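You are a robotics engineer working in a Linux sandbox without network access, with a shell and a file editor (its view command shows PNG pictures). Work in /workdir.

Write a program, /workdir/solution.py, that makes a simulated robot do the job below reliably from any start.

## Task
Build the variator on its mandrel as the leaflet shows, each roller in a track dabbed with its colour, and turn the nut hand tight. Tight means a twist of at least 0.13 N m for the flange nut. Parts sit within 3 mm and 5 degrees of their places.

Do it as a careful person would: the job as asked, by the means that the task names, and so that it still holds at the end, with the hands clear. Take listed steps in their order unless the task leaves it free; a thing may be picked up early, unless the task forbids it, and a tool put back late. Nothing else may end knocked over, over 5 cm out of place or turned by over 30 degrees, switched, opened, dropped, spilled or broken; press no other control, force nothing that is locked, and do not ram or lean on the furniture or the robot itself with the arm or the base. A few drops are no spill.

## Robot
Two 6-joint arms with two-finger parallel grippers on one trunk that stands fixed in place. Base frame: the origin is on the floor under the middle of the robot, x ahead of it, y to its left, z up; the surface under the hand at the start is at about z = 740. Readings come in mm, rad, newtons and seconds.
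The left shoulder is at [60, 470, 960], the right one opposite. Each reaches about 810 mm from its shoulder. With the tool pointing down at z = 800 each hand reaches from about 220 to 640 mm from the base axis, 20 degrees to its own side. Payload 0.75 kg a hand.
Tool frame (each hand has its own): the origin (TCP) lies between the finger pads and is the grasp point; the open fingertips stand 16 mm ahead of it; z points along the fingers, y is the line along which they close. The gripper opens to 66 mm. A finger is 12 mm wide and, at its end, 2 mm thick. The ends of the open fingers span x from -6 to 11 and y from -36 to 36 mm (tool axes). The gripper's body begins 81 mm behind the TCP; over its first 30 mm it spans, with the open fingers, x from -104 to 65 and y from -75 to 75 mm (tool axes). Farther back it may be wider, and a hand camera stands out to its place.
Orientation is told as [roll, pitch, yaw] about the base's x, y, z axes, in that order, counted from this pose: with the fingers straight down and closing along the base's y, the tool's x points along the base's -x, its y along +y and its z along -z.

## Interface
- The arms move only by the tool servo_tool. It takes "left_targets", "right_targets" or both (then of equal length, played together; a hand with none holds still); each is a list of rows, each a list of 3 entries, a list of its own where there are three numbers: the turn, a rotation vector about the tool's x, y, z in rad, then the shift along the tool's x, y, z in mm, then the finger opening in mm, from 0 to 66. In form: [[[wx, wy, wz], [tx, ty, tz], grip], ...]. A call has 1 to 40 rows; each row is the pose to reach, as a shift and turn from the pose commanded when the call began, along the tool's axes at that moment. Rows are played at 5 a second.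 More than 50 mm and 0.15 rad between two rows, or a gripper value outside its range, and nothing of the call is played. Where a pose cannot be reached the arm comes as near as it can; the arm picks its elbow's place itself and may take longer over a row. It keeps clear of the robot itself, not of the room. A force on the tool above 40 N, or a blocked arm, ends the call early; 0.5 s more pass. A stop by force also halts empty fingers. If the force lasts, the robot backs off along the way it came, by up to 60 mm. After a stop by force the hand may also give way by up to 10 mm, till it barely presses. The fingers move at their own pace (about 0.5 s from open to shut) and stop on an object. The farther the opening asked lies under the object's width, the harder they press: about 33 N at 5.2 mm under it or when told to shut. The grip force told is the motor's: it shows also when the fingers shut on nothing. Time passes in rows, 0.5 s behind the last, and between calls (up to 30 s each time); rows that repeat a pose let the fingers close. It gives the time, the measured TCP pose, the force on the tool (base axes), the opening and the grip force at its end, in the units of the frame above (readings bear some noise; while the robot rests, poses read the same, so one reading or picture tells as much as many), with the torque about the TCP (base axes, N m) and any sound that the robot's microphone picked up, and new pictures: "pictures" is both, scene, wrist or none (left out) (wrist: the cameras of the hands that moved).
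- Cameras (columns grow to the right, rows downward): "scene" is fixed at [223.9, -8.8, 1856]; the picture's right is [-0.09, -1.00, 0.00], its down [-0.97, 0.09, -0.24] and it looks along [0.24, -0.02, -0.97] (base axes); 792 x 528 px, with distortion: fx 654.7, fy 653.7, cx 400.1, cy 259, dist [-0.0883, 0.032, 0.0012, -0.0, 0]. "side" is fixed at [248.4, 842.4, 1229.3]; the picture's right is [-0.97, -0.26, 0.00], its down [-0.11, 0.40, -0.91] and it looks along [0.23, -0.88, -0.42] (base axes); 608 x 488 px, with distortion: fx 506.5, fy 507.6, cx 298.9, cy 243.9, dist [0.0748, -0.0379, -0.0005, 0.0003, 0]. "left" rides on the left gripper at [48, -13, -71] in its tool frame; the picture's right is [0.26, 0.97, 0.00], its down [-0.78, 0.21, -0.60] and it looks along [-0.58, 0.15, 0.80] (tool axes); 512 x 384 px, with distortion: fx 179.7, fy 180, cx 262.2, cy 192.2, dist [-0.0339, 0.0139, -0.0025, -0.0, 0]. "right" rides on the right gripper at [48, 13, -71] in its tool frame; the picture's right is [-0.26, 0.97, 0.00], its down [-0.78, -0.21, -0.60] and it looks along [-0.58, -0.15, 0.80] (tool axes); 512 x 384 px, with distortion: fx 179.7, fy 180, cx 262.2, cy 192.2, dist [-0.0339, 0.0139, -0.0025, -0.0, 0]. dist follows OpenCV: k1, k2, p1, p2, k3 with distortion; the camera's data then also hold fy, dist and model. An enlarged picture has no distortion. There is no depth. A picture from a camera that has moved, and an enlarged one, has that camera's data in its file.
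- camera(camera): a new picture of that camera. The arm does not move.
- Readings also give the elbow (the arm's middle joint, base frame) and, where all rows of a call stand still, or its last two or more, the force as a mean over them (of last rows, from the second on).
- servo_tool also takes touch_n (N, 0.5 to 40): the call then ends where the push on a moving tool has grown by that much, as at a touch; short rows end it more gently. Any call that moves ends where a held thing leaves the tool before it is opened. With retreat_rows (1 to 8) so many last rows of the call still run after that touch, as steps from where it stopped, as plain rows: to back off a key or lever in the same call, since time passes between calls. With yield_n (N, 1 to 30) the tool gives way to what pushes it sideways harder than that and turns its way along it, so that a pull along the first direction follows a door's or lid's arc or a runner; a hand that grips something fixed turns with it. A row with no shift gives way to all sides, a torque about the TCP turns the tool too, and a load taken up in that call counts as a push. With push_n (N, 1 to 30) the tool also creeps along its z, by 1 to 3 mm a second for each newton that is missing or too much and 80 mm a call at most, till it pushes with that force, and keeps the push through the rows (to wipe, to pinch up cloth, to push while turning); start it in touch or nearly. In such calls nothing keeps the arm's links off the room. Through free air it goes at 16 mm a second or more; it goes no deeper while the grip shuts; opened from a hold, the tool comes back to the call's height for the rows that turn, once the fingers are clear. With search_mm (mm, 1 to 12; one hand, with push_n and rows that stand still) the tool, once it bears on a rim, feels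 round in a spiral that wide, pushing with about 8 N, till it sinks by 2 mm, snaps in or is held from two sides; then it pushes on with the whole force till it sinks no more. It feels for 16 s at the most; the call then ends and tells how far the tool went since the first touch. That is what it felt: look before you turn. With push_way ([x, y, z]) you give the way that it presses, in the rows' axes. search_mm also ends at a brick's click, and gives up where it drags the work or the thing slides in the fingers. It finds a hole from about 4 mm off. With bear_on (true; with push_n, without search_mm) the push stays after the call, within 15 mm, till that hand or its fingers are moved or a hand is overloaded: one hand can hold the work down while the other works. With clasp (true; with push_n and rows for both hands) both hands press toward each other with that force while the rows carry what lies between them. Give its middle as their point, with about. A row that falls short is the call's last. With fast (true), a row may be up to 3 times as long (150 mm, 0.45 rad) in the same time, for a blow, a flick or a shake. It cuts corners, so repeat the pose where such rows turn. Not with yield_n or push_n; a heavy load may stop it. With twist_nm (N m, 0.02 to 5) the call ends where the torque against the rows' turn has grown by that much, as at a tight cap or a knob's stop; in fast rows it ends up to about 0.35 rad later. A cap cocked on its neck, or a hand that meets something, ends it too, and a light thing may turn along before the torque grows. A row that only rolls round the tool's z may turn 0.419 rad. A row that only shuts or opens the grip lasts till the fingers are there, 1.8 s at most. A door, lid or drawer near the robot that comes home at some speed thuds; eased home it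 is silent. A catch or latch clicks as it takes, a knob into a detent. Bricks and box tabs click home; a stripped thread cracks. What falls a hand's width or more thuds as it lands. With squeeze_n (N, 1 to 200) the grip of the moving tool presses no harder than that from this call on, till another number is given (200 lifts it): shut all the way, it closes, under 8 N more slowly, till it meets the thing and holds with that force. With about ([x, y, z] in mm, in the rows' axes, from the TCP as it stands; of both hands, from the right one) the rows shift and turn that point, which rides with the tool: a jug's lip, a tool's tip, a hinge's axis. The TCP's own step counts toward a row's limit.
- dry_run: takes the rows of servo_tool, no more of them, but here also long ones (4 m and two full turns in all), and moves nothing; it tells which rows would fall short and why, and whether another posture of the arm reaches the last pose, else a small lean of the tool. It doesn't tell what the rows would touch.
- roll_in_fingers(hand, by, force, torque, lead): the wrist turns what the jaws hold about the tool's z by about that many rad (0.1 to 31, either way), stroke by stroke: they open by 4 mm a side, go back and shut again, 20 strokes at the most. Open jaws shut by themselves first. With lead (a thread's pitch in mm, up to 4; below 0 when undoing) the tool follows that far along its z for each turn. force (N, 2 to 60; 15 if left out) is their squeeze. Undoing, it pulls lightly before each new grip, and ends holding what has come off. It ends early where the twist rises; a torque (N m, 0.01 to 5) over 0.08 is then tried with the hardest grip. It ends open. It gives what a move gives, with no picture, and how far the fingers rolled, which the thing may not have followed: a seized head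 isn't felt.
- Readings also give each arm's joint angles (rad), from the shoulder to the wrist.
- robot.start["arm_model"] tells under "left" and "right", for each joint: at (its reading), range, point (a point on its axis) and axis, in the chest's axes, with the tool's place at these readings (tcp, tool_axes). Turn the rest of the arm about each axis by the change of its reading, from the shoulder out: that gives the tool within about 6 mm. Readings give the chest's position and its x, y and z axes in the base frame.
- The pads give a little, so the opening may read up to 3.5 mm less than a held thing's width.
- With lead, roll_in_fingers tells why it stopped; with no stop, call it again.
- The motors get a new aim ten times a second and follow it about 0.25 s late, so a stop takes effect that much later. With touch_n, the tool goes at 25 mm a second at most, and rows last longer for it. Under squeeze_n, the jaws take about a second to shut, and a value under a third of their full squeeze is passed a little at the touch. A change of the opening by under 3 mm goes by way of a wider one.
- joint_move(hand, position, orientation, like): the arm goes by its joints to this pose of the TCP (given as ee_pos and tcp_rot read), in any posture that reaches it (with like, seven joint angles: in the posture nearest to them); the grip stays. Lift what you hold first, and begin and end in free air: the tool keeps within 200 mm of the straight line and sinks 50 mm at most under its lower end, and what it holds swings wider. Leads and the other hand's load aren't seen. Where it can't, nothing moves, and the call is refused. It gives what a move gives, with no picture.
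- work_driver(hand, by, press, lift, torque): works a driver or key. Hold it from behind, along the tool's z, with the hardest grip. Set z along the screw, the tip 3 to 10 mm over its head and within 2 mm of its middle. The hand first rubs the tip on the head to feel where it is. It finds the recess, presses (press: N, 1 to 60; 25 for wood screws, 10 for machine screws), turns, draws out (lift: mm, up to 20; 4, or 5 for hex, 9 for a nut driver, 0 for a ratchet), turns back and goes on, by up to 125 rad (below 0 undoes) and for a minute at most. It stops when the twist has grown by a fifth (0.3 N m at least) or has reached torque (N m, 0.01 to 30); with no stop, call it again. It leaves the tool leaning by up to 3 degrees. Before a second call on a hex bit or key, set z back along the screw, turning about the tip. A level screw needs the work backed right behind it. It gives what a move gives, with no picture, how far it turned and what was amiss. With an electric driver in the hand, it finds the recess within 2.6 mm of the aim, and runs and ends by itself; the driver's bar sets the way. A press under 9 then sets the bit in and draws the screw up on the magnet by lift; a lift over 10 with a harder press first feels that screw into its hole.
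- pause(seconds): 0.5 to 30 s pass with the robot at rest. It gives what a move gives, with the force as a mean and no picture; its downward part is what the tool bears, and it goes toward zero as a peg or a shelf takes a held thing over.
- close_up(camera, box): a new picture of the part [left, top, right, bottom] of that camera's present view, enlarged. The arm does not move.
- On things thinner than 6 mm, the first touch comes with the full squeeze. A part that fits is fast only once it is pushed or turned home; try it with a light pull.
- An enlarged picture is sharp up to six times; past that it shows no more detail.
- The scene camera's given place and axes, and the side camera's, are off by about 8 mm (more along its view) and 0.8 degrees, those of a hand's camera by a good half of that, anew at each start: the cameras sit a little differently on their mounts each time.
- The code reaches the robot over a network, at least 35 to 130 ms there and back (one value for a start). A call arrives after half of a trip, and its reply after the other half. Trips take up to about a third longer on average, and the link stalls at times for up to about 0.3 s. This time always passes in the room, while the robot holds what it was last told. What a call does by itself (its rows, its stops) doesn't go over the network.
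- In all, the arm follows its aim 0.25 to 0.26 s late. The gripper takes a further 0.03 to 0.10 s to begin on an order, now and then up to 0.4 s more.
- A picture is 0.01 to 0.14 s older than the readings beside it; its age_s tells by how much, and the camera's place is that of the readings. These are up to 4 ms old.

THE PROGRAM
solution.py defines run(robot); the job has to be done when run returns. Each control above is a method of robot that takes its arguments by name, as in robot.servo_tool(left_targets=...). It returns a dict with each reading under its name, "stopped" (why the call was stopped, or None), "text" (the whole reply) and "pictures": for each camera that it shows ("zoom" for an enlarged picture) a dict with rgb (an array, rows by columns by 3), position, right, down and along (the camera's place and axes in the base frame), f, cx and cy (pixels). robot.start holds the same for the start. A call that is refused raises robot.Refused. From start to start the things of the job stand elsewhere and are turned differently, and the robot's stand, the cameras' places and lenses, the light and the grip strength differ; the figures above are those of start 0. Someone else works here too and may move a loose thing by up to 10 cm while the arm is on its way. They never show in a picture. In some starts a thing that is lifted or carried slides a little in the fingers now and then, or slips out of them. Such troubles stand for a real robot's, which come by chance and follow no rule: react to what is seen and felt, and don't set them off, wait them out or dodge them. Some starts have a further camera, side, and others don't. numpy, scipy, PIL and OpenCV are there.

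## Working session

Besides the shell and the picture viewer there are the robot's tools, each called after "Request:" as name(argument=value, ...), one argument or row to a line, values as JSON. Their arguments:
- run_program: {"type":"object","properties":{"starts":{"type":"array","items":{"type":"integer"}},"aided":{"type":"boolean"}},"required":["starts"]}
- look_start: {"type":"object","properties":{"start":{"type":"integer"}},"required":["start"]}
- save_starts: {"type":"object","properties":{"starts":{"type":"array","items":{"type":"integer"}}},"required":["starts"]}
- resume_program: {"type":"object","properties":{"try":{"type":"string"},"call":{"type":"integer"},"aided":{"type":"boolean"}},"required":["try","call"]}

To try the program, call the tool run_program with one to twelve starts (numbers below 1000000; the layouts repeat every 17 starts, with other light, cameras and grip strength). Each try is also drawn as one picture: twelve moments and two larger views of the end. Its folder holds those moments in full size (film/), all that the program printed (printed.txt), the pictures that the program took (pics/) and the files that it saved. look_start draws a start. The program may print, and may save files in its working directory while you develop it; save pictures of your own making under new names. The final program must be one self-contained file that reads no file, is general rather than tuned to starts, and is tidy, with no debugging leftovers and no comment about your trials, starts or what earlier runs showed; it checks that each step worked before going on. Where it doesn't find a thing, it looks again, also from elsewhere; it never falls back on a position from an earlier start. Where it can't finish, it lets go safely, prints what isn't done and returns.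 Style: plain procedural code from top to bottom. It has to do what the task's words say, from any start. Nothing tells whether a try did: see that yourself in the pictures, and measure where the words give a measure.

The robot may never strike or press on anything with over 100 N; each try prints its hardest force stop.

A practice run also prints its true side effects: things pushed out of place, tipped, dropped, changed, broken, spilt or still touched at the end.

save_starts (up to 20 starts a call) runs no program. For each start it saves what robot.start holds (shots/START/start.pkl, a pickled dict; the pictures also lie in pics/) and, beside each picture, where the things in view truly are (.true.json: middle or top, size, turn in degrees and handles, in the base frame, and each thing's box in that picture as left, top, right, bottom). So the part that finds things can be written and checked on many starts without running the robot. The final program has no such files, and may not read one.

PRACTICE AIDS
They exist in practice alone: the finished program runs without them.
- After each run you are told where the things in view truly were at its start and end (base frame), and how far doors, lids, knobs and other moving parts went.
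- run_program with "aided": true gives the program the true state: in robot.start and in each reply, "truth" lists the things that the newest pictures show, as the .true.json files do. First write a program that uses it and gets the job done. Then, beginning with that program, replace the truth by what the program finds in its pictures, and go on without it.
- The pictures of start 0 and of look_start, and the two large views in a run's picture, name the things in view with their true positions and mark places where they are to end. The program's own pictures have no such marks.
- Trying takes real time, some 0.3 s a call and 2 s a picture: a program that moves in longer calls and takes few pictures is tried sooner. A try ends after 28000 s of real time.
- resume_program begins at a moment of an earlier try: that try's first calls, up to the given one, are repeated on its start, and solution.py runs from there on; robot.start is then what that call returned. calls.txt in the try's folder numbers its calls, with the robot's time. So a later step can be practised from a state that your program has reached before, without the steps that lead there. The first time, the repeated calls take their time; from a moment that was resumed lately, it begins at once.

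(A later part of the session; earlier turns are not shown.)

```bash
cd /workdir/dev; cat e_parts.py e_world.py d_arm.py
```

```text
# ---------------------------------------------------------------- the parts, in mm, each standing on its origin

THIRD = 2 * np.pi / 3
TRACKS = np.pi / 6 + np.arange(6) * np.pi / 3
DAB = np.array([45.96, 0.0, 25.15])


def mandrel_shape():
    base = block(-75, 75, -65, 65, 2.9, 14.9)
    cone = [(0, r, 49, 62.9 - 0.214 * r) for r in (15, 22, 30, 40, 50)]
    return shape(tubes=[(0, 59.16, 47.86, 50.29), (0, 48, 26, 48), (0, 7, 52, 123.9), (0, 5.6, 122, 136.6)] + cone, blocks=[base],
                 lines=base[BLOCK_EDGES], circles=[(59.16, 50.29), (59.16, 47.86), (7, 60.7), (4.8, 137.5)],
                 sides=[(7, 62, 122), (5.87, 126, 136)], step=2)


def pulley_shape():
    blocks = [block(42.6, 52.9, -1.9, 1.9, 15, 45.3, k * THIRD) for k in range(3)]
    lines = [e for b in blocks for e in b[BLOCK_EDGES[[4, 5, 6, 7, 8, 11]]]]
    a = np.arange(12) * np.pi / 6
    dab = DAB + 4.68 * np.stack([0.736 * np.cos(a), np.sin(a), 0.677 * np.cos(a)], 1)
    for yaw in TRACKS:
        walls = [block(18.2, 49, 7.7 * s, 9.9 * s, 8, 22.2, yaw) for s in (-1, 1)]
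        stop = block(16.2, 20.4, -7.5, 7.5, 8, 22.2, yaw)
        ramp = block(34.2, 51.9, -7.5, 7.5, 8, 14.0, yaw)
        ramp[[5, 6], 2] = 30.3
        blocks += walls + [stop, ramp]
        lines += outline(dab @ rz(yaw).T) + list(stop[BLOCK_EDGES[[5]]]) + list(ramp[BLOCK_EDGES[[4, 5, 6]]])
        lines += [e for b in walls for e in b[BLOCK_EDGES[[4, 6]]]]
    return shape(tubes=[(52.1, 55.4, 12, 36.26), (40, 59, 11, 13.7), (12.35, 16.45, 0, 33.3), (16, 40, 6, 13.7)], blocks=blocks, lines=lines,
                 circles=[(52.1, 36.26), (55.4, 36.26), (59, 11), (59, 13.7), (55.4, 13.7), (12.35, 33.3), (16.45, 33.3)],
                 sides=[(55.4, 14, 36), (16.45, 22, 33)], step=2)


def plate_shape():
    gap = np.arcsin(6.66 / 50)
    a = np.linspace(gap, THIRD - gap, 7)
    outer = 50 * np.stack([np.cos(a), np.sin(a)], 1)
    inner = np.vstack([[36, 6.66], 0.72 * outer[1:-1], rz(THIRD)[:2, :2] @ [36, -6.66]])
    blocks, lines, circles = [], [], [(14.92, 18), (14.92, 10.24), (8.08, 18)]
    for k in range(3):
        R = rz(k * THIRD).T
        blocks += [np.array([(*u, z) for z in (0, 2.5) for u in (inner[i], outer[i], outer[i + 1], inner[i + 1])]) @ R for i in range(6)]
        for z in (0.1, 2.5):
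            lines += outline(np.array([(49.55, 6.66, z), (38.87, 6.66, z), (38.87, -6.66, z), (49.55, -6.66, z)]) @ R, False)
            circles.append((50, z, 0, 0, k * THIRD + gap, (k + 1) * THIRD - gap))
    return shape(tubes=[(7.3, 14.92, 10, 18), (28, 38.87, 0, 2.5), (20, 29, 2, 5), (14, 22, 4, 7.5), (12, 17, 7, 9.5)],
                 blocks=blocks, lines=lines, circles=circles, sides=[(14.92, 10.5, 17.5)], step=1.5)


def ring_shape(bore, radius, height):
    return shape(tubes=[(bore, radius, 0, height)], circles=[(r, z) for r in (bore, radius) for z in (0, height)], step=1.2)


def boss_shape():
    return shape(tubes=[(7.35, 12, 0.9, 45.1), (8.2, 11.2, 0, 46)], sides=[(12, 1, 45)], step=1.2,
                 circles=[(r, 23 + s * z) for s in (-1, 1) for r, z in ((12.04, 22.1), (7.35, 22.1), (11.2, 23), (8.2, 23))])


def gear_shape():
    tooth = np.array([(19.05, -1.9), (21, -0.9), (21, 0.9), (19.05, 1.9)])
    lines = [e for k in range(22) for e in outline(np.insert(tooth, 2, 6.45, 1) @ rz(k * np.pi / 11).T, False)]
    return shape(tubes=[(7.4, 20, 0.5, 6.4), (8.2, 18.6, 0, 7)], lines=lines, circles=[(7.4, 6.2), (8.2, 7), (7.4, 0.8)], step=1.5)


def nut_shape():
    corners = [9.815 * rz(np.pi / 6 + k * np.pi / 3)[:, 0] for k in range(6)]
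    low, high = np.add(corners, 2.6 * UP), np.add(corners, 12.3 * UP)
    return shape(tubes=[(6.4, 11.5, 0, 2), (6.4, 7.8, 12, 12.9)], blocks=[block(6.4, 8.5, -4.9, 4.9, 2, 12.3, k * np.pi / 3) for k in range(6)],
                 circles=[(11.5, 0), (11.5, 2), (6.4, 12.9), (6.4, 0)], lines=outline(high) + list(zip(low, high)))


def roller_shape():
    return shape(tubes=[(3.41, 9, -6.55, 6.55), (3.41, 8.5, -7, 7)], sides=[(9, -6.5, 6.5)],
                 circles=[(r, s * z) for s in (-1, 1) for r, z in ((9, 6.55), (6.42, 7), (3.41, 7))])


def slider_shape():
    blocks, lines = [], []
    for back, half, z0, z1 in ((-4.43, 6, 0, 7.45), (-6.4, 9, 7.45, 15)):
        rim = np.array([(back, -half), (6.5, -half), (6.5, -2.65), (-2.1, -2.65), (-2.1, 2.65), (6.5, 2.65), (6.5, half), (back, half)])
        low, high = np.insert(rim, 2, z0, 1), np.insert(rim, 2, z1, 1)
        lines += list(zip(low, high)) + (outline(high) + outline(low[[5, 6, 7, 0, 1, 2]], False) if z0 else outline(low))
        blocks += [block(back, -2.1, -half, half, z0, z1), block(back, 6.5, 2.65, half, z0, z1), block(back, 6.5, -half, -2.65, z0, z1)]
    return shape(blocks=blocks, lines=lines)


def finger_corners(width, length):
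    return [np.array([(x, side * (width / 2 + y), 15.19 - s) for s in (0, length) for x, y in (
        (-1.26 - 0.369 * s, 0.105 * s - 0.09), (8.74 + 0.192 * s, 0.105 * s - 0.09),
        (8.74 + 0.192 * s, 1.65 + 0.456 * s), (-1.26 - 0.369 * s, 1.65 + 0.456 * s))]) for side in (-1, 1)]


def fingers_shape(width):
    lines = [e for b in finger_corners(width, 38) for e in b[BLOCK_EDGES[[0, 1, 2, 3, 8, 9, 10]]]]
    return shape(blocks=finger_corners(width, 85), lines=lines, step=1.5)


def board_shape(pegs):
    top = block(-140, 140, -110, 110, 0, 9)
    return shape(tubes=[(0, r, 9, z, x, y) for x, y, r, z in pegs], blocks=[top], lines=top[BLOCK_EDGES[4:8]], step=4)


def leaflet_shape():
    solid = block(0, 190, -209, 209, 0, 290)
    solid[[4, 7], 0] = 150
    return shape(blocks=[solid], step=3, lines=outline([(14, -210, 22), (0, -210, 2), (0, 210, 2), (14, 210, 22)], False))


def robot_shape():
    return shape(blocks=[block(-150, 195, -650, 650, 780, 845)], tubes=[(0, 90, 840, 1010, 60, y) for y in (-470, 470)])


# ---------------------------------------------------------------- how each kind of part lies, is held and is seated

def grips(width, point, inset, tilts, axes=np.eye(3), corner=True, cost=0.0):
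    """Grips that close along the y of the axes, on a point that lies inset mm from the edges of the fingertips."""
    out = []
    for tilt in np.radians(tilts):
        pad = np.array([3.74 + corner * (5 - inset) * np.clip(tilt / 0.26, -1, 1), 0, 15.19 - inset])
        R = axes @ tool_axes(0, tilt)
        out.append(dict(G=pose(point - R @ pad, R), width=width, pad=pad, cost=cost))
    return out


def kind(name, m, seat, mouth, holds, rests=((np.eye(3), [0]),), spins=24, flips=False, tips=(), leans=0):
    """seat, mouth: its heights on the mandrel when home and where it starts to enter; rests: the turns on which it can lie,
    each with the yaws that look different; tips: how far off level it may be let go; leans: how far off level it may lie."""
    same = pose(R=rz(np.arange(spins) * 2 * np.pi / spins))
    if flips:
        same = np.concatenate([same, same @ pose(2 * m["middle"], np.diag([1, -1, -1]))])
    return dict(name=name, shape=m, seat=seat, mouth=mouth, grips=[dict(g, G=S @ g["G"]) for g in holds for S in same],
                rests=rests, same=same, tips=np.radians(tips), leans=np.radians(leans))


def hub_grips(width, height, inset):
    return [g for yaw in np.radians(np.arange(0, 120, 15)) for g in grips(width, [0, 0, height], inset, TILTS, rz(yaw))]


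def thin_grips(radius, height):
    return grips(2 * radius, [0, 0, height / 2], 3, TILTS) + grips(2 * radius, [0, 0, height - 0.4], 1.1, TILTS, cost=3)


TILTS = (-30, -15, 0, 15, 23, 30, 37, 44, 51, 58)
LEVEL, QUARTER = np.eye(3), np.pi / 2
ALONG_Y = np.array([[-1.0, 0, 0], [0, 0, 1], [0, 1, 0]])
SHIM = kind("copper shim", ring_shape(7.95, 16.5, 2), 60.7, 137.5, thin_grips(16.5, 2))
BOSS = kind("boss", boss_shape(), 62.7, 137.5, grips(24, [0, 0, 32], 4.5, TILTS + (-60, -52, -45, 90)),
            [(LEVEL, [0]), (ALONG_Y, range(0, 180, 10))], flips=True, tips=[8])
RING = kind("red ring", ring_shape(12.63, 16.5, 3.5), 62.7, 108.7, thin_grips(16.5, 3.5))
PULLEY = kind("sliding pulley face", pulley_shape(), 66.2, 108.7, hub_grips(32.9, 28.8, 3.5), [(LEVEL, range(0, 120, 8))], spins=3, leans=15)
ROLLER = kind("roller", roller_shape(), 89.2, 96.5,
              grips(14, [0, 0, 0], 1, [0], ALONG_Y, False) + grips(18, [0, 0, 0], 3, (-45, 45), cost=3),
              [(ALONG_Y, range(0, 180, 15)), (LEVEL, [0])], flips=True)
PLATE = kind("ramp plate", plate_shape(), 98.7, 127.3, hub_grips(29.84, 15.2, 3), [(LEVEL, range(0, 120, 8))], spins=3, leans=8)
SLIDER = kind("nylon slider", slider_shape(), 93.75, 111.5,
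              [g for yaw, width, cost in ((0, 18, 0), (2, 18, 0), (1, 12.9, 1), (3, 12.9, 1))
               for height, tilts in ((11.4, range(-150, 151, 15)), (8.7, range(120, 241, 15)))
               for g in grips(width, [0, 0, height], 3, tilts, rz(yaw * QUARTER), False, cost)],
              [(R, range(0, 360, 15)) for R in (LEVEL, ry(np.pi), ry(QUARTER), ry(-QUARTER), ALONG_Y, ALONG_Y @ rz(np.pi))], spins=1, tips=[12])
GEAR = kind("starter gear", gear_shape(), 116.7, 137.5, grips(41.7, [0, 0, 4.8], 3, TILTS), [(LEVEL, (0, 4, 8, 12))], spins=22)
WASHER = kind("washer", ring_shape(6.8, 12.5, 2.5), 123.7, 137.5, thin_grips(12.5, 2.5))
NUT = kind("flange nut", nut_shape(), 126.2, 137.5,
           grips(17, [0, 0, 8.3], 3.5, TILTS + (-135, -45, 135, 180), rz(QUARTER))
           + grips(19.4, [0, 0, 8.3], 3.5, (-105, -90, -75, -60, 60, 75, 90, 105), corner=False, cost=2),
           [(LEVEL, range(0, 60, 10)), (ry(np.radians(107)), range(0, 360, 15)), (ry(np.pi), range(0, 60, 10))], spins=6, tips=[20, 35])
KINDS = [SHIM, BOSS, RING, PULLEY, ROLLER, PLATE, SLIDER, GEAR, WASHER, NUT]
RIM_GRIPS = [g for a in np.radians(np.arange(0, 360, 15)) for side in (-QUARTER, QUARTER)
             for g in grips(3.3, rz(a) @ [53.75, 0, 33.6], 2.5, TILTS, rz(a + side))]

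# Where the boards keep their parts, in the boards' frames.
STANDS = dict(left=[(SHIM, pose([-100, 70, 17])), (RING, pose([-100, -70, 17.2]))],
              right=[(GEAR, pose([45.2, -68, 15])), (WASHER, pose([106, -68, 16.5]))]
              + [(ROLLER, pose([x, y, 18], ALONG_Y)) for x in (-104.6, -59.6) for y in (70.1, 22.1, -25.9)])
# The boards' pegs and pockets: x, y, radius and the height of the top.
PEGS = dict(left=[(-100, 70, 11, 17), (-100, -70, 14, 17), (-100, 0, 5.7, 21), (-30, 75.5, 5, 15), (30, -25, 11, 23)],
            right=[(45.2, -68, 12, 15), (106, -68, 9, 16), (42, 42, 6, 29), (-105, -76, 14, 14), (-60, -76, 14, 14), (-15, -76, 14, 14)]
            + [(x, y, 11, 12) for x in (-104.6, -59.6) for y in (70.1, 22.1, -25.9)])

# A thing whose place is not known has no pose T.
MANDREL = dict(shape=mandrel_shape(), T=None)
LEAFLET = dict(shape=leaflet_shape(), T=None)
BOARDS = {h: dict(shape=board_shape(PEGS[h]), T=None) for h in HANDS}
PARTS = [dict(kind=k, shape=k["shape"], T=None, colour=None, seated=False, views=[])
         for k, count in zip(KINDS, (1, 1, 1, 1, 6, 1, 3, 1, 1, 1)) for _ in range(count)]
THINGS = [dict(shape=robot_shape(), T=np.eye(4)), MANDREL, LEAFLET, *BOARDS.values(), *PARTS]


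def is_any(thing, *things):
    return any(thing is t for t in things)


def parts_of(k):
    return [p for p in PARTS if p["kind"] is k]


def middle_of(thing):
    return apply(thing["T"], thing["shape"]["middle"])


def others(*but):
    """The shapes and poses of all known things but these."""
    return [(t["shape"], t["T"]) for t in THINGS if t["T"] is not None and not is_any(t, *but)]


def gaps(X, solids, most=25.0, floor=True):
    """How far each point lies from the solids and the table, up to most."""
    d = np.minimum(X[:, 2] - TABLE, most) if floor else np.full(len(X), float(most))
    for m, T in solids:
        Y = (X - T[:3, 3]) @ T[:3, :3]
        near = np.flatnonzero((np.abs(Y - m["middle"]) < m["half"] + most).all(1))
        if len(near):
            d[near] = np.minimum(d[near], distance(m, Y[near]))
    return d


def ground(X):
    """The height of the table or board under each point."""
    z = np.full(len(X), TABLE)
    for board in BOARDS.values():
        if board["T"] is not None:
            z[(np.abs(apply(inv(board["T"]), X)[:, :2]) < [140, 110]).all(1)] = TABLE + 9
    return z


def resting(m, R, X):
    """The pose of a shape, turned by R, that lies on the ground with its middle over X."""
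    points = (m["hull"] - m["middle"]) @ R.T + [X[0], X[1], 0]
    return pose([X[0], X[1], (ground(points) - points[:, 2]).max()] - R @ m["middle"], R)


# ---------------------------------------------------------------- moving the arms

# q: the joints as read; lead: how far their aims lie ahead of them; way: how each last turned.
ARM = {h: dict(way=np.zeros(6), lead=np.zeros(6), grip=66.0, held=None) for h in HANDS}
JOINT_STEP = np.array([0.1, 0.09, 0.11, 0.14, 0.14, 0.2])
STILL = np.array([1e-4, 1e-4, 2e-4, 4e-4, 4e-4, 2e-3])


class Setback(Exception):
    """A step did not go as planned."""


def take_in(reply):
    for h in HANDS:
        if h + "_ee_pos" in reply:
            R = Rotation.from_euler("xyz", reply[h + "_tcp_rot"]).as_matrix() @ DOWN
            ARM[h].update(q=inverse(h, pose(reply[h + "_ee_pos"], R)), width=reply[h + "_width"])
    return reply


def lag(q, way):
    """How far the joints' aims have to lead them, against weight and friction, when they turn the given ways."""
    load = (0.9 * UPPER * np.sin(q[1] + CRANK) + 0.5 * FORE * np.sin(q[1] + q[2])) / 400 - 0.9
    return (np.array([0, -22 - 18 * load, -11.5 - 12 * load, 0, 0, 0]) + way * np.array([4, 13.8 + 9 * load, 7, 2.7, 1.8, 4.3])) / 1000


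def steps_between(h, q0, q1, stride, pace=1.0):
    T0, T1 = forward(h, np.array([q0, q1]))
    swing = np.arccos(np.clip((np.trace(T0[:3, :3].T @ T1[:3, :3]) - 1) / 2, -1, 1))
    return int(np.ceil(max(1e-6, np.linalg.norm(T1[:3, 3] - T0[:3, 3]) / stride, swing / 0.14 / pace, (np.abs(q1 - q0) / JOINT_STEP).max() / pace)))


def play(h, aims, **options):
    """Sends joint aims as rows of the servo; steps that are too long are split."""
    arm = ARM[h]
    origin = last = arm["q"] + arm["lead"]
    rows, todo = [], list(aims)
    while todo:
        if steps_between(h, last, todo[0], 48) > 1:
            todo.insert(0, (last + todo[0]) / 2)
        else:
            last = todo.pop(0)
            rows.append(last)
    for k in range(0, len(rows), 40):
        steps = inv(forward(h, origin)) @ forward(h, np.array(rows[k:k + 40]))
        targets = [[rotvec(D[:3, :3]).tolist(), D[:3, 3].tolist(), float(arm["grip"])] for D in steps]
        reply = take_in(W["robot"].servo_tool(**{h + "_targets": targets}, **options))
        origin = rows[k:k + 40][-1]
        if reply["stopped"]:
            arm["way"], arm["lead"] = np.zeros(6), np.zeros(6)
            return reply
    arm["lead"] = np.clip(origin - arm["q"], lag(arm["q"], -1), lag(arm["q"], 1))
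    return reply


def follow(h, path, stride=35, pace=0.9, **options):
    """Leads the joints through a path of readings."""
    arm = ARM[h]
    aims, last, lead, moving = [], arm["q"], arm["lead"], False
    for q in path:
        moving = np.abs(q - last) > STILL
        arm["way"] = np.where(moving, np.sign(q - last), arm["way"])
        n = steps_between(h, last, q, stride, pace)
        for k in range(1, n + 1):
            at = last + (q - last) * moving * k / n
            lead = np.where(moving, lag(at, arm["way"]), lead)
            aims.append(at + lead)
        last = at
    before = arm["q"]
    reply = play(h, aims + aims[-1:], **options)
    if not reply["stopped"]:
        driven = moving & ((len(path) > 1) | ((arm["q"] - before) * arm["way"] > 4 * STILL))
        arm["lead"] = np.where(driven, lag(arm["q"], arm["way"]), arm["lead"])
    return reply


def stay(h, rows, **options):
    return play(h, [ARM[h]["q"] + ARM[h]["lead"]] * rows, **options)


def set_fingers(h, opening):
    ARM[h]["grip"] = float(np.clip(opening, 0, 66))
    return stay(h, 3)
```

```bash
cd /workdir/dev; cat f_calib.py g_move.py
```

```text
# ---------------------------------------------------------------- where the arms and their cameras truly are

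# For each arm: shift and turn of its shoulder, offsets of its six joints, shift and turn of its camera.
ERROR_SPREAD = np.array([4] * 3 + [0.008] * 3 + [0.003, 0.006, 0.006] + [0.04] * 3 + [5] * 3 + [0.008] * 3)
CAL = {h: dict(error=np.zeros(18), belief=np.diag(ERROR_SPREAD ** -2), expected=np.zeros(18), mounts=[]) for h in HANDS}
SIGHTINGS = []


def shoulder_error(h, error):
    return nudge(np.eye(4), error[:6], SHOULDER[h])


def tool_pose(h, q, error=None):
    error = CAL[h]["error"] if error is None else error
    return shoulder_error(h, error) @ forward(h, q + error[6:12])


def joints_for(h, T):
    error = CAL[h]["error"]
    return inverse(h, inv(shoulder_error(h, error)) @ T) - error[6:12]


def mount(h, error=None):
    error = CAL[h]["error"] if error is None else error
    return CAL[h]["mount"] @ pose(error[12:15], turn(error[15:]))


def camera_pose(picture):
    u, _, vt = np.linalg.svd(np.stack([picture["right"], picture["down"], picture["along"]], 1))
    return pose(picture["position"], u @ vt)


def place_view(v):
    """Puts a hand camera's view where the present knowledge of the arm says that it was taken."""
    v["q"] = inverse(v["hand"], v["told"] @ inv(CAL[v["hand"]]["mount"]))
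    v["tool"] = tool_pose(v["hand"], v["q"])
    v["T"] = v["tool"] @ mount(v["hand"])
    v["fingers"] = [(fingers_shape(v["width"]), v["tool"], -0.8)]
    return v


def note_mount(h, reply):
    """Learns where the robot takes the camera to sit on the hand."""
    CAL[h]["mounts"].append(inv(forward(h, ARM[h]["q"])) @ camera_pose(reply["pictures"][h]))
    T = np.mean(CAL[h]["mounts"], 0)
    u, _, vt = np.linalg.svd(T[:3, :3])
    CAL[h]["mount"] = pose(T[:3, 3], u @ vt)


def hand_view(h, picture):
    """A view from a hand's camera. Its pose is told more finely than the tool's, so the joints are reckoned from it."""
    return place_view(dict(make_view(picture, None), hand=h, told=camera_pose(picture), width=ARM[h]["width"]))


def fit_mount(h, views):
    """Finds how the camera sits on the hand from the outlines of the fingers, each view at another opening."""
    cal = CAL[h]
    prior, origin = np.diag(ERROR_SPREAD[12:] ** -2), cal["mount"][:3, 3]
    for v in views:
        v.update(T=cal["mount"], fingers=[], own=fingers_shape(v["width"]))
    tries = [[search(v, v["own"], [pose(depth * cal["mount"][:3, 2])], 12)[0] for v in views] for depth in range(-16, 17, 4)]
    T = pose(np.median([T[:3, 3] for _, T in max(tries, key=lambda found: sum(f[0] for f in found))], 0))
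    for sigma in (9, 7, 5, 4, 3, 2, 2, 1.5, 1.2, 1, 1):
        H, b, score = np.zeros((6, 6)), np.zeros(6), 0.0
        for v in views:
            X, D = seen_edges(v, v["own"], T)
            X = apply(T, X)
            u, n, depth = edge_lines(v, X, D @ T[:3, :3].T)
            offset, weight = match_edges(v, u, n, sigma)
            J = edge_jacobian(v, X, u, n, depth, origin)
            H, b = H + J.T * weight @ J / (8 * sigma ** 2), b + J.T * weight @ offset / (8 * sigma ** 2)
            score += weight.mean() / len(views)
        T = nudge(T, np.linalg.solve(H + prior, b - prior @ np.r_[apply(T, origin) - origin, rotvec(T[:3, :3])]), origin)
    if score > 0.55:
        D = inv(cal["mount"]) @ inv(T) @ cal["mount"]
        axes = np.kron(np.eye(2), cal["mount"][:3, :3])
        cal["error"][12:] = cal["expected"][12:] = np.r_[D[:3, 3], rotvec(D[:3, :3])]
        cal["belief"][12:, 12:] = prior + axes.T @ softened(H, 0.2, 0.002) @ axes
    return bool(score > 0.55)


def softened(H, mm, rad):
    """The weights of a measurement once a least error is allowed for."""
    return H @ np.linalg.inv(np.eye(6) + np.diag([mm ** 2] * 3 + [rad ** 2] * 3) @ H)


def note_sighting(thing, v, T, H):
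    SIGHTINGS.append(dict(thing=thing, hand=v["hand"], told=v["told"], seen=inv(v["T"]) @ T, H=softened(H, 0.2, 0.002), rounds=0))


def mismatch(T, goal, point):
    """Shift of a point of a thing, and turn, from one pose to another."""
    return np.concatenate([(goal - T)[..., :3, :] @ np.append(point, 1), rotvec(goal[..., :3, :3] @ np.swapaxes(T[..., :3, :3], -1, -2))], -1)


def calibrate():
    """Finds the arms' errors and the poses of the things that stand level, so that all sightings of these agree."""
    marks = list({id(s["thing"]): s["thing"] for s in SIGHTINGS}.values())
    for _ in range(3):
        size = 36 + 6 * len(marks)
        H, b = np.zeros((size, size)), np.zeros(size)
        for i, h in enumerate(HANDS):
            cal, arm = CAL[h], np.arange(18) + 18 * i
            H[np.ix_(arm, arm)] += cal["belief"]
            b[arm] += cal["belief"] @ (cal["expected"] - cal["error"])
            for j, thing in enumerate(marks):
                mine = [s for s in SIGHTINGS if s["hand"] == h and s["thing"] is thing]
                if not mine:
                    continue
                q, seen = inverse(h, np.array([s["told"] for s in mine]) @ inv(cal["mount"])), np.array([s["seen"] for s in mine])
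                r = np.array([mismatch(thing["T"], tool_pose(h, q, e) @ mount(h, e) @ seen, thing["shape"]["middle"])
                              for e in cal["error"] + 1e-5 * np.eye(19, 18, -1)])
                k = np.ix_(*[np.r_[arm, np.arange(6) + 36 + 6 * j]] * 2)
                for n, s in enumerate(mine):
                    J = np.hstack([(r[1:, n] - r[0, n]).T / 1e-5, -np.eye(6)])
                    s["misfit"] = r[0, n] @ s["H"] @ r[0, n]
                    weighted = J.T @ s["H"] / (1 + s["misfit"] / 30 * (s["rounds"] > 0))
                    s["rounds"] += 1
                    H[k] += weighted @ J
                    b[k[1][0]] -= weighted @ r[0, n]
        for j, thing in enumerate(marks):
            k, T = np.arange(6) + 36 + 6 * j, thing["T"]
            belief = spread(100, 0.1, 0.02, 100)
            H[np.ix_(k, k)] += belief
            b[k] += belief @ np.r_[0, 0, TABLE - T[2, 3], np.cross(T[:3, 2], UP)]
        step = np.linalg.solve(H, b)
        for i, h in enumerate(HANDS):
            CAL[h]["error"] += step[18 * i:18 * i + 18]
        for j, thing in enumerate(marks):
            thing["T"] = nudge(thing["T"], step[36 + 6 * j:42 + 6 * j], apply(thing["T"], thing["shape"]["middle"]))


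# ---------------------------------------------------------------- keeping clear of things on the way

PARKED = {h: pose([330, y, 1020], DOWN) for h, y in zip(HANDS, (400, -400))}
BODY = np.array([(x, y, -81, 4) for x in (-22, -11, 0, 11, 22) for y in np.linspace(-76, 76, 13)]
                + [(x, y, -108, 5) for x in (-22, 22) for y in (-76, -50, 50, 76)]
                + [(x, y, z, 5) for x, z in ((45, -83), (54, -77), (62, -70), (69, -82), (55, -93), (34, -90)) for y in (-24, -8, 8, 24)]
                + [(x, y, z, 5) for x, z in ((-99, -102), (-108, -122), (-77, -110), (-55, -119), (-38, -125)) for y in (-22, -7, 7, 22)]
                + [(0, 0, z, 45) for z in (-135, -165, -200)], float)


def hand_points(opening):
    """Points on the hand, each with the gap that it needs."""
    s = np.array([0, 2, 4, 7, 10, 14, 19, 25, 32, 40, 50, 62, 75, 88])[:, None, None, None]
    across, outer, side = np.linspace(0, 1, 5)[:, None, None], np.array([0, 1])[:, None], np.array([-1, 1])
    wide = np.minimum(s, 72)
    x = -1.26 - 0.369 * wide + across * (10 + 0.561 * wide)
    y = side * (opening / 2 - 0.09 + 0.105 * s + outer * np.minimum(1.74 + 0.351 * s, 22))
    return np.vstack([np.stack(np.broadcast_arrays(x, y, 15.19 - s, 0.2 + 0.035 * s), -1).reshape(-1, 4), BODY])


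def part_points(part):
    """Points on a part, in its own frame."""
    return np.vstack([part["shape"]["hull"], part["shape"]["X"][::4]])


def clearance(poses, points, solids, floor=True):
    """The least gap to spare between points that ride on any of the poses and the things around."""
    poses = np.reshape(poses, (-1, 4, 4))
    X = points[:, :3] @ np.swapaxes(poses[:, :3, :3], 1, 2) + poses[:, None, :3, 3]
    needed = points[:, 3] if points.shape[1] > 3 else np.zeros(len(points))
    return (gaps(X.reshape(-1, 3), solids, 14 + needed.max(), floor).reshape(X.shape[:2]) - needed).min()


def strain(h, T):
    """How awkward tool poses are for an arm; infinite where it does not reach them."""
    q0, q1, q2, q3, q4, q5 = np.moveaxis(joints_for(h, T), -1, 0)
    bend = q2 - CRANK
    ok = (bend > 0.47) & (bend < 2.5) & (np.abs(q0) < 1.9) & (q1 < 1.19) & (np.abs(q3) < 1.9) & (q4 > 0.3) & (q4 < 2.05) & (np.abs(q5) < 2.85)
    cost = 6 * (1 + T[..., 2, 2]) + 6 * np.maximum(0.85 - bend, 0) + 20 * np.maximum(0.6 - bend, 0) + 3 * np.maximum(0.6 - q4, 0) + 0.4 * q3 ** 2 + 0.1 * q5 ** 2
    return np.where(ok, cost, np.inf)


def within_reach(h, T):
    """The pose, drawn in toward the shoulder as far as it has to be."""
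    wrist = T[:3, 3] - HAND * T[:3, 2] - SHOULDER[h]
    beyond = np.hypot(*wrist[:2]) - np.sqrt(592 ** 2 - wrist[2] ** 2)
    return shifted(T, -max(beyond, 0) * unit(wrist * [1, 1, 0]))


def plumb(h, T, rise):
    """The joints along the way straight up from a pose."""
    return [joints_for(h, within_reach(h, shifted(T, z * UP))) for z in np.linspace(0, rise, int(abs(rise) / 18) + 2)]


def here(h):
    return tool_pose(h, ARM[h]["q"])


def go(h, path, **options):
    reply = follow(h, path, **options)
    if reply["stopped"]:
        raise Setback(reply["stopped"])
    return reply


def is_parked(h):
    return np.linalg.norm(here(h)[:3, 3] - PARKED[h][:3, 3]) < 60


def travel(h, T, **options):
    """Moves one hand to a pose, once the other is out of the way."""
    for other in HANDS:
        if other != h and not is_parked(other):
            carry(other, PARKED[other])
    return carry(h, T, **options)


def carry(h, T, **options):
    """Up, across and down, no higher than the things between require."""
    start, part = here(h), ARM[h]["held"]
    points, solids = hand_points(ARM[h]["width"]), others(part)
    if part:
        points = np.vstack([points, np.insert(apply(part["in_hand"], part_points(part)), 3, 0, 1)])
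    for z in np.arange(max(start[2, 3], T[2, 3]), 1200, 15):
        rise, fall = plumb(h, start, z - start[2, 3]), plumb(h, T, z - T[2, 3])[::-1]
        across = np.linspace(rise[-1], fall[0], 2 * steps_between(h, rise[-1], fall[0], 30) + 1)
        poses = tool_pose(h, across)
        ends = min(clearance(poses[[0, -1]], points, solids), 12)
        if z > 1020 or (ends > 4 and clearance(poses, points, solids) > ends - 2):
            break
    path = rise[1:] * int(z > start[2, 3] + 2) + fall[:1] + fall[1:] * int(z > T[2, 3] + 2)
    return go(h, path, stride=28 if part else 40, **options)


def settle(h, T, point, near=0.3, tries=4):
    """Brings a point of the tool exactly to where it is at the pose T, if possible without reversing the big joints."""
    weight = 1 / np.array([0.2, 0.2, 0.4, 0.005, 0.005, 0.005])
    for k in range(tries + 1):
        q = ARM[h]["q"]
        miss = mismatch(T, tool_pose(h, q + 1e-4 * np.eye(7, 6, -1)), point)
        off = max(np.hypot(*miss[0, :2]), abs(miss[0, 2]) / 1.6, np.linalg.norm(miss[0, 3:]) / 0.04)
        if off < near or k == tries:
            return off
        J, way = (miss[1:] - miss[0]).T / 1e-4 * weight[:, None], ARM[h]["way"] * [1, 1, 1, 0, 0, 0]
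        best = lsq_linear(J, -miss[0] * weight, (np.where(way > 0, 0, -np.inf), np.where(way < 0, 0, np.inf)), method="bvls")
        go(h, [q + best.x if best.cost < 4 else joints_for(h, T)], stride=8)


# ---------------------------------------------------------------- taking pictures

def zoom(h, box):
    picture = W["robot"].close_up(camera=h, box=[int(b) for b in box])["pictures"]["zoom"]
    return dict(hand_view(h, picture), n=picture["n"])  #D
    return hand_view(h, picture)


def look(h, X, radius):
    """An enlarged picture of what lies within the radius of a point."""
    lens = W["lens", h]
    u, depth = project(dict(lens, T=here(h) @ mount(h)), np.array(X, float))
    off = (u - lens["c"]) / lens["f"]
    u = lens["c"] + lens["f"] * off * (1 - 0.025 * min(off @ off, 4))
    half = np.clip(lens["f"] * radius / max(depth, radius) * np.sqrt(1 + off @ off), 32, 186) * np.array([4 / 3, 1])
    u = np.clip(u, half + 1, lens["size"] - half - 1)
    return zoom(h, np.r_[u - half, u + half])


def viewpoint(h, X, distance, lowest, earlier=(), spare=20):
    """A pose from which a hand's camera has a good view of a point, unlike the earlier ones: (cost, pose)."""
    facing = np.arctan2(*(X - SHOULDER[h])[1::-1])
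    yaw, tilt, far = (a.ravel() for a in np.meshgrid(facing + np.radians(np.arange(-90, 91, 15)), np.radians([-15, 0, 15, 30, 42]), [1, 1.25, 1.6, 2, 2.6]))
    R = tool_axes(yaw, tilt)
    eye = CAL[h]["mount"][:3, 3]
    sight = R @ unit(np.array([-0.17, -0.006 * eye[1], 1.0]))
    poses = pose(X - sight * (far * distance)[:, None] - R @ eye, R)
    cost = 0.5 * strain(h, poses) + 5 * np.log(far) + 3 * (1 + sight[:, 2]) + np.where(poses[:, 2, 3] < lowest, np.inf, 0)
    for T in earlier:
        cost += 5 * np.exp(-(np.linalg.norm(poses[:, :3, :3] - T[:3, :3], axis=(1, 2)) / 0.9) ** 2)
    points, solids = hand_points(66), others()
    if LEAFLET["T"] is None:
        cost[poses[:, 0, 3] > 560] = np.inf
    ring = X + 14 * np.array([(1, 0, 0), (0, 1, 0), (-1, 0, 0), (0, -1, 0)])
    around = [(m, T) for m, T in solids if np.linalg.norm(apply(T, m["middle"]) - X) > 30]
    best = np.inf, None
    for k in np.argsort(cost):
        if cost[k] >= best[0]:
            break
        if clearance(poses[k], points + [0, 0, 0, spare], solids) > 0:
            blocked = sum(hidden(m, apply(inv(T), ring), apply(inv(T) @ poses[k], eye)) for m, T in around if m["radius"] > 20) > 0
            best = min(best, (cost[k] + 4 * np.mean(blocked), poses[k]), key=lambda b: b[0])
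    return best
```

```bash
cd /workdir/dev; cat g_survey.py h_find.py
```

```text
# ---------------------------------------------------------------- a map of the table

MAP = dict(T=pose([520, 50, TABLE + 20009], [[0, -1, 0], [-1, 0, 0], [0, 0, -1]]), f=10000.0, c=np.array([270.0, 165.0]))
SURVEY = dict(left=((350, 380, 0, -5), (380, 190, -20, -10), (490, 420, 10, -5), (510, 160, -40, 5)),
              right=((360, -290, 10, -10), (340, -100, 0, -10), (520, -350, 20, -5), (520, -110, 50, 15)))
TILES = ([85, 0, 285, 150], [240, 0, 440, 150], [85, 115, 285, 265], [240, 115, 440, 265])


def map_of(views):
    """Blends views into one picture of the table from straight above, 2 mm to the pixel."""
    cells = on_level(MAP, np.stack(np.meshgrid(np.arange(0, 544, 4) + 1.5, np.arange(0, 332, 4) + 1.5), -1), TABLE + 9)
    fine = on_level(MAP, np.stack(np.meshgrid(np.arange(544), np.arange(332)), -1), TABLE + 9)
    total, weights = np.zeros((2, 332, 544, 3)), np.zeros((2, 332, 544, 1))
    for v in views:
        seen = in_sight(place_view(v), cells.reshape(-1, 3), []).reshape(cells.shape[:2]).astype(np.uint8)
        inside = np.clip(cv2.distanceTransform(seen, cv2.DIST_L2, 3) - 1, 0, 5) ** 2
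        steep = unit(v["T"][:3, 3] - cells)[..., 2].clip(0) ** 16
        weight = cv2.resize(inside * steep, (544, 332))[..., None]
        total[HANDS.index(v["hand"])] += weight * sample(v, project(v, fine)[0])
        weights[HANDS.index(v["hand"])] += weight
    both = (weights[..., 0] > 0.3).all(0)
    left, right = total[:, both] / weights[:, both] + 1
    cast = np.sqrt(np.median(left / right, 0))
    rgb = np.minimum((total[0] / cast + total[1] * cast) / (weights.sum(0) + 1e-12), 255)
    chart = make_view(dict(rgb=rgb, f=MAP["f"], cx=MAP["c"][0], cy=MAP["c"][1]), MAP["T"])
    return dict(chart, points=fine, grain=0.5, covered=weights.sum(0)[..., 0] > 0)


def overview():
    """Pictures of the whole table from above."""
    views = []
    for h in HANDS:
        for x, y, yaw, tilt in SURVEY[h]:
            note_mount(h, travel(h, pose([x, y, 1000], tool_axes(np.radians(yaw), np.radians(tilt))), pictures="wrist"))
            views += [zoom(h, box) for box in TILES]
            if not CAL[h].get("fingers"):
                shots = []
                for opening in (14, 40, 66):
                    set_fingers(h, opening)
                    shots.append(zoom(h, [152, 130, 372, 295]))
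                CAL[h]["fingers"] = fit_mount(h, shots)
    return views


def peaks(value, apart, most):
    """The table's points at the highest peaks of a map, at least so many mm apart."""
    value, found = value.astype(np.float32), []
    while len(found) < most and value.max() > 0:
        y, x = np.unravel_index(value.argmax(), value.shape)
        found.append(on_level(MAP, [x, y], TABLE + 9))
        cv2.circle(value, (int(x), int(y)), int(apart / 2), 0, -1)
    return found


def tint(rgb):
    """Colour without brightness: red against green and blue against green."""
    logs = np.log(np.asarray(rgb, np.float32) + 4)
    return logs[..., [0, 2]] - logs[..., 1:2]


def mat_tint(chart):
    X = chart["points"]
    return np.median(tint(chart["rgb"] / 64)[chart["covered"] & (X[..., 0] > 380) & (np.abs(X[..., 1]) < 450) & (tint(chart["rgb"] / 64)[..., 0] < -0.15)], 0)


def mandrel_spots(chart):
    """Where the map shows the most blue in a ring as large as the mandrel's base."""
    colour = tint(chart["rgb"] / 64)
    blue = (colour[..., 1] > mat_tint(chart)[1] + 0.33) & (colour[..., 0] < -0.1)
    r = np.hypot(*np.mgrid[-45:46, -45:46]) * 2
    share = cv2.filter2D(blue.astype(np.float32), -1, ((r > 50) & (r < 88)).astype(np.float32))
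    X = chart["points"]
    return peaks(share * (X[..., 0] > 270) * (X[..., 0] < 740), 120, 3)


def leaning(T, angle, pivot, count=4):
    """The pose and its like, tipped by the angle to several sides."""
    return [T] + [nudge(T, np.r_[0, 0, 0, angle * rz(2 * np.pi * k / count)[0]], pivot) for k in range(count)]


def sight_mandrel(v, T, reach):
    """Looks for the mandrel's round part in one view, then for its base; gives score, pose and weights."""
    m, middle = MANDREL["shape"], T[:3, 3] + 50 * UP
    on_base = m["X"][:, 2] < 20
    top, base = (dict(m, X=m["X"][k], D=m["D"][k], sides=sides) for k, sides in ((~on_base, m["sides"]), (on_base, m["sides"][:0])))
    guesses = [shifted(L, k * (middle - v["T"][:3, 3])) for L in leaning(T, 0.07, middle) for k in (-0.07, -0.025, 0.025, 0.07)]
    starts = [T] + [G for _, G in search(v, top, guesses, reach, shrink=4)[:4]]
    R, score, count, H = max((fit([v], top, G, spread(10, 10, 4, 1), sigmas=(7, 5, 3.5, 2.5, 1.5, 1)) for G in starts), key=lambda f: f[1] * (f[2] > 80))
    turns = search(v, base, [R @ pose(R=rz(a)) for a in np.radians(np.arange(-90, 90, 3))], 2, shrink=4)
    fits = [fit([v], m, G, spread(10, 10, 4, 5), sigmas=(5, 3.5, 2.5, 1.5, 1, 1)) for G in [R] + [G for _, G in turns[:2]]]
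    R, score, count, H = max(fits, key=lambda f: f[1])
    return score * (count > 120), R, H


def learn_arms(chart):
    """Each hand looks at the mandrel from several sides; this tells both its place and the errors of the arms."""
    spots = mandrel_spots(chart)
    for h in HANDS:
        earlier, good = [], 0
        while good < 4 and len(earlier) < 9:
            known = MANDREL["T"] is not None
            X = MANDREL["T"][:3, 3] + 45 * UP if known else spots[len(earlier) // 2 % len(spots)] + 35 * UP
            _, T = viewpoint(h, X, 235, 850 if good > 1 else 935, earlier, spare=20 if good > 1 else 40)
            earlier.append(T)
            note_mount(h, travel(h, T, pictures="wrist"))
            v = look(h, X, 105 if good else 150)
            score, T, H = sight_mandrel(v, MANDREL["T"] if known else pose(X - 44 * UP), 30 if good > 1 else 75)
            note("mandrel", v, [(MANDREL["shape"], T)], score)  #D
            if score > 0.62:
                MANDREL["T"] = MANDREL["T"] if known else T
                note_sighting(MANDREL, v, T, H)
                calibrate()
                good += 1
        if good < 2:
            raise Setback("the mandrel was not found")


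def find_boards(views):
    """Finds the boards and the leaflet; the boards' edges also refine what is known of the arms."""
    chart = map_of(views)
    yaws = np.radians(np.arange(-21, 22, 3))
    for h, y in zip(HANDS, (330, -210)):
        board = BOARDS[h]
        T = search(chart, board["shape"], [pose([500, y, TABLE], rz(a)) for a in yaws], 170, shrink=1, most=200)[0][1]
        board["T"] = fit([chart], board["shape"], T, spread(10, 0.01, 0.01, 5), sigmas=(3, 2, 1.5, 1))[0]
        for v in views:
            T, score, count, H = fit([v], board["shape"], board["T"], spread(4, 4, 0.7, 1), others(board), sigmas=(3, 2, 1.5, 1))
            if score > 0.6 and count > 60:
                note_sighting(board, v, T, H)
    calibrate()
    chart = map_of(views)
    LEAFLET["T"] = search(chart, LEAFLET["shape"], [pose([720, 60, TABLE], rz(a)) for a in np.radians(np.arange(-22, 23, 2))], 150, shrink=1, most=200)[0][1]
    return chart


# ---------------------------------------------------------------- finding the parts

def colour_of(v, m, T):
    """The colour of what a view shows within a shape's outline."""
    middle, eye = apply(T, m["middle"]), v["T"][:3, 3]
    grid = np.stack(np.meshgrid(*[np.linspace(-1, 1, 26)] * 2), -1).reshape(-1, 2) * m["radius"]
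    across = np.linalg.svd((middle - eye)[None])[2][1:]
    X = middle + grid @ across
    X = X[hidden(m, apply(inv(T), eye + 2 * (X - eye)), apply(inv(T), eye), 0.6)]
    X = X[in_sight(v, X, [])]
    return np.median(sample(v, project(v, X)[0][None])[0], 0) if len(X) else np.zeros(3)


def views_of(views, X, radius, most=2):
    """The views that show the surroundings of a point, the steepest first."""
    ring = X + radius * np.array([(0, 0, 0), (1, 0, 0), (0, 1, 0), (-1, 0, 0), (0, -1, 0)])
    rated = [(in_sight(v, ring, []).mean() * 3 + unit(v["T"][:3, 3] - X)[2], k) for k, v in enumerate(views)]
    return [views[k] for rating, k in sorted(rated, reverse=True)[:most] if rating > 1.8]


def table_mask(chart):
    """Which cells of the map belong to the table top."""
    mat = (np.linalg.norm(tint(chart["rgb"] / 64) - mat_tint(chart), axis=2) < 0.17) & chart["covered"]
    count, labels, stats, _ = cv2.connectedComponentsWithStats(cv2.morphologyEx(mat.astype(np.uint8), cv2.MORPH_OPEN, np.ones((5, 5))))
    points = [np.argwhere(labels == k)[:, ::-1] for k in range(1, count) if stats[k, 4] > 0.15 * stats[1:, 4].max()]
    points += [project(MAP, apply(b["T"], b["shape"]["hull"]))[0] for b in BOARDS.values()]
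    return cv2.fillConvexPoly(np.zeros(mat.shape, np.uint8), cv2.convexHull(np.vstack(points).astype(np.int32)), 1)


def unexplained(chart):
    """How much each cell of the map looks like a small thing that is not known yet."""
    logs = np.log(chart["rgb"].astype(np.float32) / 64 + 25)
    gx, gy = cv2.Sobel(logs, -1, 1, 0), cv2.Sobel(logs, -1, 0, 1)
    free = cv2.erode(table_mask(chart) * chart["covered"], np.ones((7, 7)))
    behind = apply(inv(LEAFLET["T"]), chart["points"])
    free[(behind[..., 0] > 20) & (np.abs(behind[..., 1]) < 209 + 0.7 * behind[..., 0])] = 0
    for m, T in others(*BOARDS.values()):
        X = apply(T, m["hull"])
        hull = cv2.convexHull(project(MAP, X)[0].round().astype(np.int32))
        cv2.polylines(cv2.fillConvexPoly(free, hull, 0), [hull], True, 0, int(3 + 0.12 * min(X[:, 2].max() - TABLE, 70)))
    for h, board in BOARDS.items():
        for x, y, r, z in PEGS[h] + [(x * side, y, 4, 9) for x in range(116, 141, 6) for side in (-1, 1) for y in (-110, 110)]:
            cv2.circle(free, tuple(project(MAP, apply(board["T"], [x, y, 9]))[0].round().astype(int).tolist()), int(r / 2 + z / 10 + 1), 0, -1)
    xx, yy, xy = (cv2.GaussianBlur((a * b).sum(2) * free, (0, 0), 3.5) for a, b in ((gx, gx), (gy, gy), (gx, gy)))
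    return np.sqrt(np.maximum((xx + yy) / 2 - np.hypot((xx - yy) / 2, xy), 0)) * free


def rest_guesses(k, X):
    """The ways in which a kind of part may lie at a spot."""
    stands = [BOARDS[h]["T"] @ home for h in HANDS for kept, home in STANDS[h] if kept is k]
    return ([resting(k["shape"], rz(np.radians(yaw)) @ R, X) for R, yaws in k["rests"] for yaw in yaws]
            + [T @ pose(R=rz(np.radians(yaw))) for T in stands if np.linalg.norm((T[:3, 3] - X)[:2]) < 30 for yaw in k["rests"][0][1][:4]])


def pixels_per_mm(v, T):
    return v["f"] / np.linalg.norm(v["T"][:3, 3] - T[:3, 3])


def best_fit(views, m, starts, solids, belief, expected=None, share=0.65):
    """Fits a shape from each of the starts; gives the best score and pose. It scores less if not that share of it is in sight."""
    sigmas = np.clip(np.array([1.3, 0.9, 0.55, 0.3, 0.15, 0.15]) * pixels_per_mm(views[0], starts[0]), [3, 2, 1.5, 1.2, 1, 1], 10)
    fits = [fit(views, m, T, belief, solids, sigmas, expected) for T in starts]
    open_view = dict(T=views[0]["T"], f=1, c=9, size=99, fingers=[])
    full = [share * len(seen_edges(open_view, m, f[0])[0]) for f in fits]
    return max(((score * min(1, count / max(n, 20)), T) for (T, score, count, _), n in zip(fits, full)), key=lambda f: f[0])


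def match(views, k, guesses, reach, solids):
    """The best of the guesses about a part, each slid up to reach mm and fitted: (score, pose)."""
    views = [without_edges_of(v, solids) for v in views]
    v, m = views[0], k["shape"]
    shrink = int(np.clip(round(pixels_per_mm(v, guesses[0]) * (1.6 if k["leans"] else 0.6)), 1, 6))
    found = search(v, m, guesses, reach, solids, shrink)
    if k["leans"]:
        tipped = [L for _, T in found[:3] for a in (0.5, 1.1) for L in leaning(T, a * k["leans"], apply(T, m["middle"]), 6)[1:]]
        tipped = [resting(m, L[:3, :3], apply(L, m["middle"])) for L in tipped]
        found = sorted(found + search(v, m, tipped, 12, solids, shrink), key=lambda f: -f[0])
    starts = [T for _, T in found[:6]] or guesses[:1]
    firm = best_fit(views, m, starts, solids, spread(5, 0.08, 0.1, 15))
    loose = best_fit(views, m, [firm[1]] + starts[:3], solids, spread(5, 4, 8, 15))
    score, T = loose if loose[0] > firm[0] + (0 if k["leans"] else 0.07) else firm
    X, middle = apply(T, m["hull"]), apply(T, m["middle"])
    sunk, sight = max(0, (ground(middle[None])[0] - X[:, 2]).max()) * (not k["leans"]), v["T"][:3, 3] - middle
    T = shifted(T, sight * sunk / sight[2])
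    return score * (1 - np.mean(gaps(apply(T, m["X"]), solids, floor=False) < -1.5)) ** 2, T


def read_colour(rgb):
    """Blue or yellow."""
    return "blue" if rgb[2] > rgb[0] else "yellow"


def adopt(k, T, v):
    """Takes a fitted pose as that of a missing part of its kind."""
    colour = read_colour(colour_of(v, k["shape"], T)) if k is ROLLER else None
    missing = [p for p in parts_of(k) if p["T"] is None]
    part = next((p for p in missing if p["colour"] == colour), missing[0])
    part.update(T=T, colour=colour, views=[v])


def missing_kinds():
    return [k for k in KINDS if any(p["T"] is None and not p.get("held") for p in parts_of(k))]


def examine(X, radius, kinds, earlier=()):
    """Takes a close look at a spot, and notes the missing part that lies there."""
    size = max(k["shape"]["radius"] for k in kinds)
    rated = {h: viewpoint(h, X, 150 + size, 830, earlier) for h in HANDS}
    h = min(HANDS, key=lambda h: rated[h][0] + 1.5 * is_parked(h))
    if rated[h][1] is None:
        return None
    travel(h, rated[h][1])
    if ARM[h]["width"] < 55:
        set_fingers(h, 66)
    v = look(h, X, radius + size + 5)
    results = [(*match([v], k, rest_guesses(k, X), radius + 0.4 * k["shape"]["radius"], others()), k) for k in kinds]
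    score, T, k = max(results, key=lambda r: r[0])
    note("examine " + k["name"], v, [(k["shape"], T)], [r[0] for r in results], X=X, kinds=[k["name"] for k in kinds], radius=radius)  #D
    if score > 0.56:
        adopt(k, T, v)
    return rated[h][1]


def check_stands(views):
    for h in HANDS:
        for k, home in STANDS[h]:
            T = BOARDS[h]["T"] @ home
            if not is_any(k, *missing_kinds()) or any(p["T"] is not None and np.linalg.norm(p["T"][:3, 3] - T[:3, 3]) < 10 for p in PARTS):
                continue
            near = views_of(views, T[:3, 3], 20)
            score, T = best_fit(near, k["shape"], [T @ pose(R=rz(np.radians(a))) for a in k["rests"][0][1][:4]], others(), spread(1.5, 0.08, 0.1, 2))
            note("stand " + k["name"], None, [], score)  #D
            if score > 0.42:
                adopt(k, T, near[0])
            elif is_any(k, *missing_kinds()):
                examine(T[:3, 3], 8, [k])


def find_parts(views, chart, most=20):
    """Looks closely at whatever the map shows that could be a missing part."""
    for k in [k for k in missing_kinds() if k["leans"]]:
        spots, rated = peaks(cv2.GaussianBlur(unexplained(chart), (0, 0), 13), 100, 2), []
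        spots += [search(chart, k["shape"], [pose([500, y, TABLE + 5], rz(a)) for a in np.radians(range(0, 120, 15))], 230)[0][1][:3, 3]
                  for y in (380, 100, -180, -400)]
        for X in spots:
            near = views_of(views, X + 20 * UP, 50)
            if near and all(np.linalg.norm(X - T[:3, 3]) > 8 for _, T in rated):
                rated.append(match(near, k, rest_guesses(k, X), 30, others()))
        rated.sort(key=lambda r: -r[0])
        note("map " + k["name"], None, [], rated[0][0])  #D
        if rated[0][0] > 0.56:
            adopt(k, rated[0][1], views_of(views, rated[0][1][:3, 3], 50)[0])
        for X in [rated[0][1][:3, 3]] + spots:
            if is_any(k, *missing_kinds()):
                examine(X, 30, [k])
    unseen = np.ones(chart["covered"].shape, np.uint8)
    note("map", chart, [], 0)  #D
    while most > 0 and any(not k["leans"] for k in missing_kinds()):
        spots = peaks(unexplained(chart) * unseen, 30, min(most, sum(p["T"] is None for p in PARTS)))
        most -= max(len(spots), 1)
        for X in sorted(spots, key=lambda X: X[1] * (1 if is_parked("left") else -1)):
            cv2.circle(unseen, tuple(project(MAP, X)[0].round().astype(int).tolist()), 10, 0, -1)
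            kinds = [k for k in missing_kinds() if not k["leans"]]
            if kinds and gaps(X[None], [(p["shape"], p["T"]) for p in PARTS if p["T"] is not None])[0] > 2:
                examine(X, 20, kinds)


def survey():
    views = overview()
    learn_arms(map_of(views))
    chart = find_boards(views)
    W["table"] = cv2.distanceTransform(table_mask(chart), cv2.DIST_L2, 3) * 2
    check_stands(views)
    find_parts(views, chart)
```

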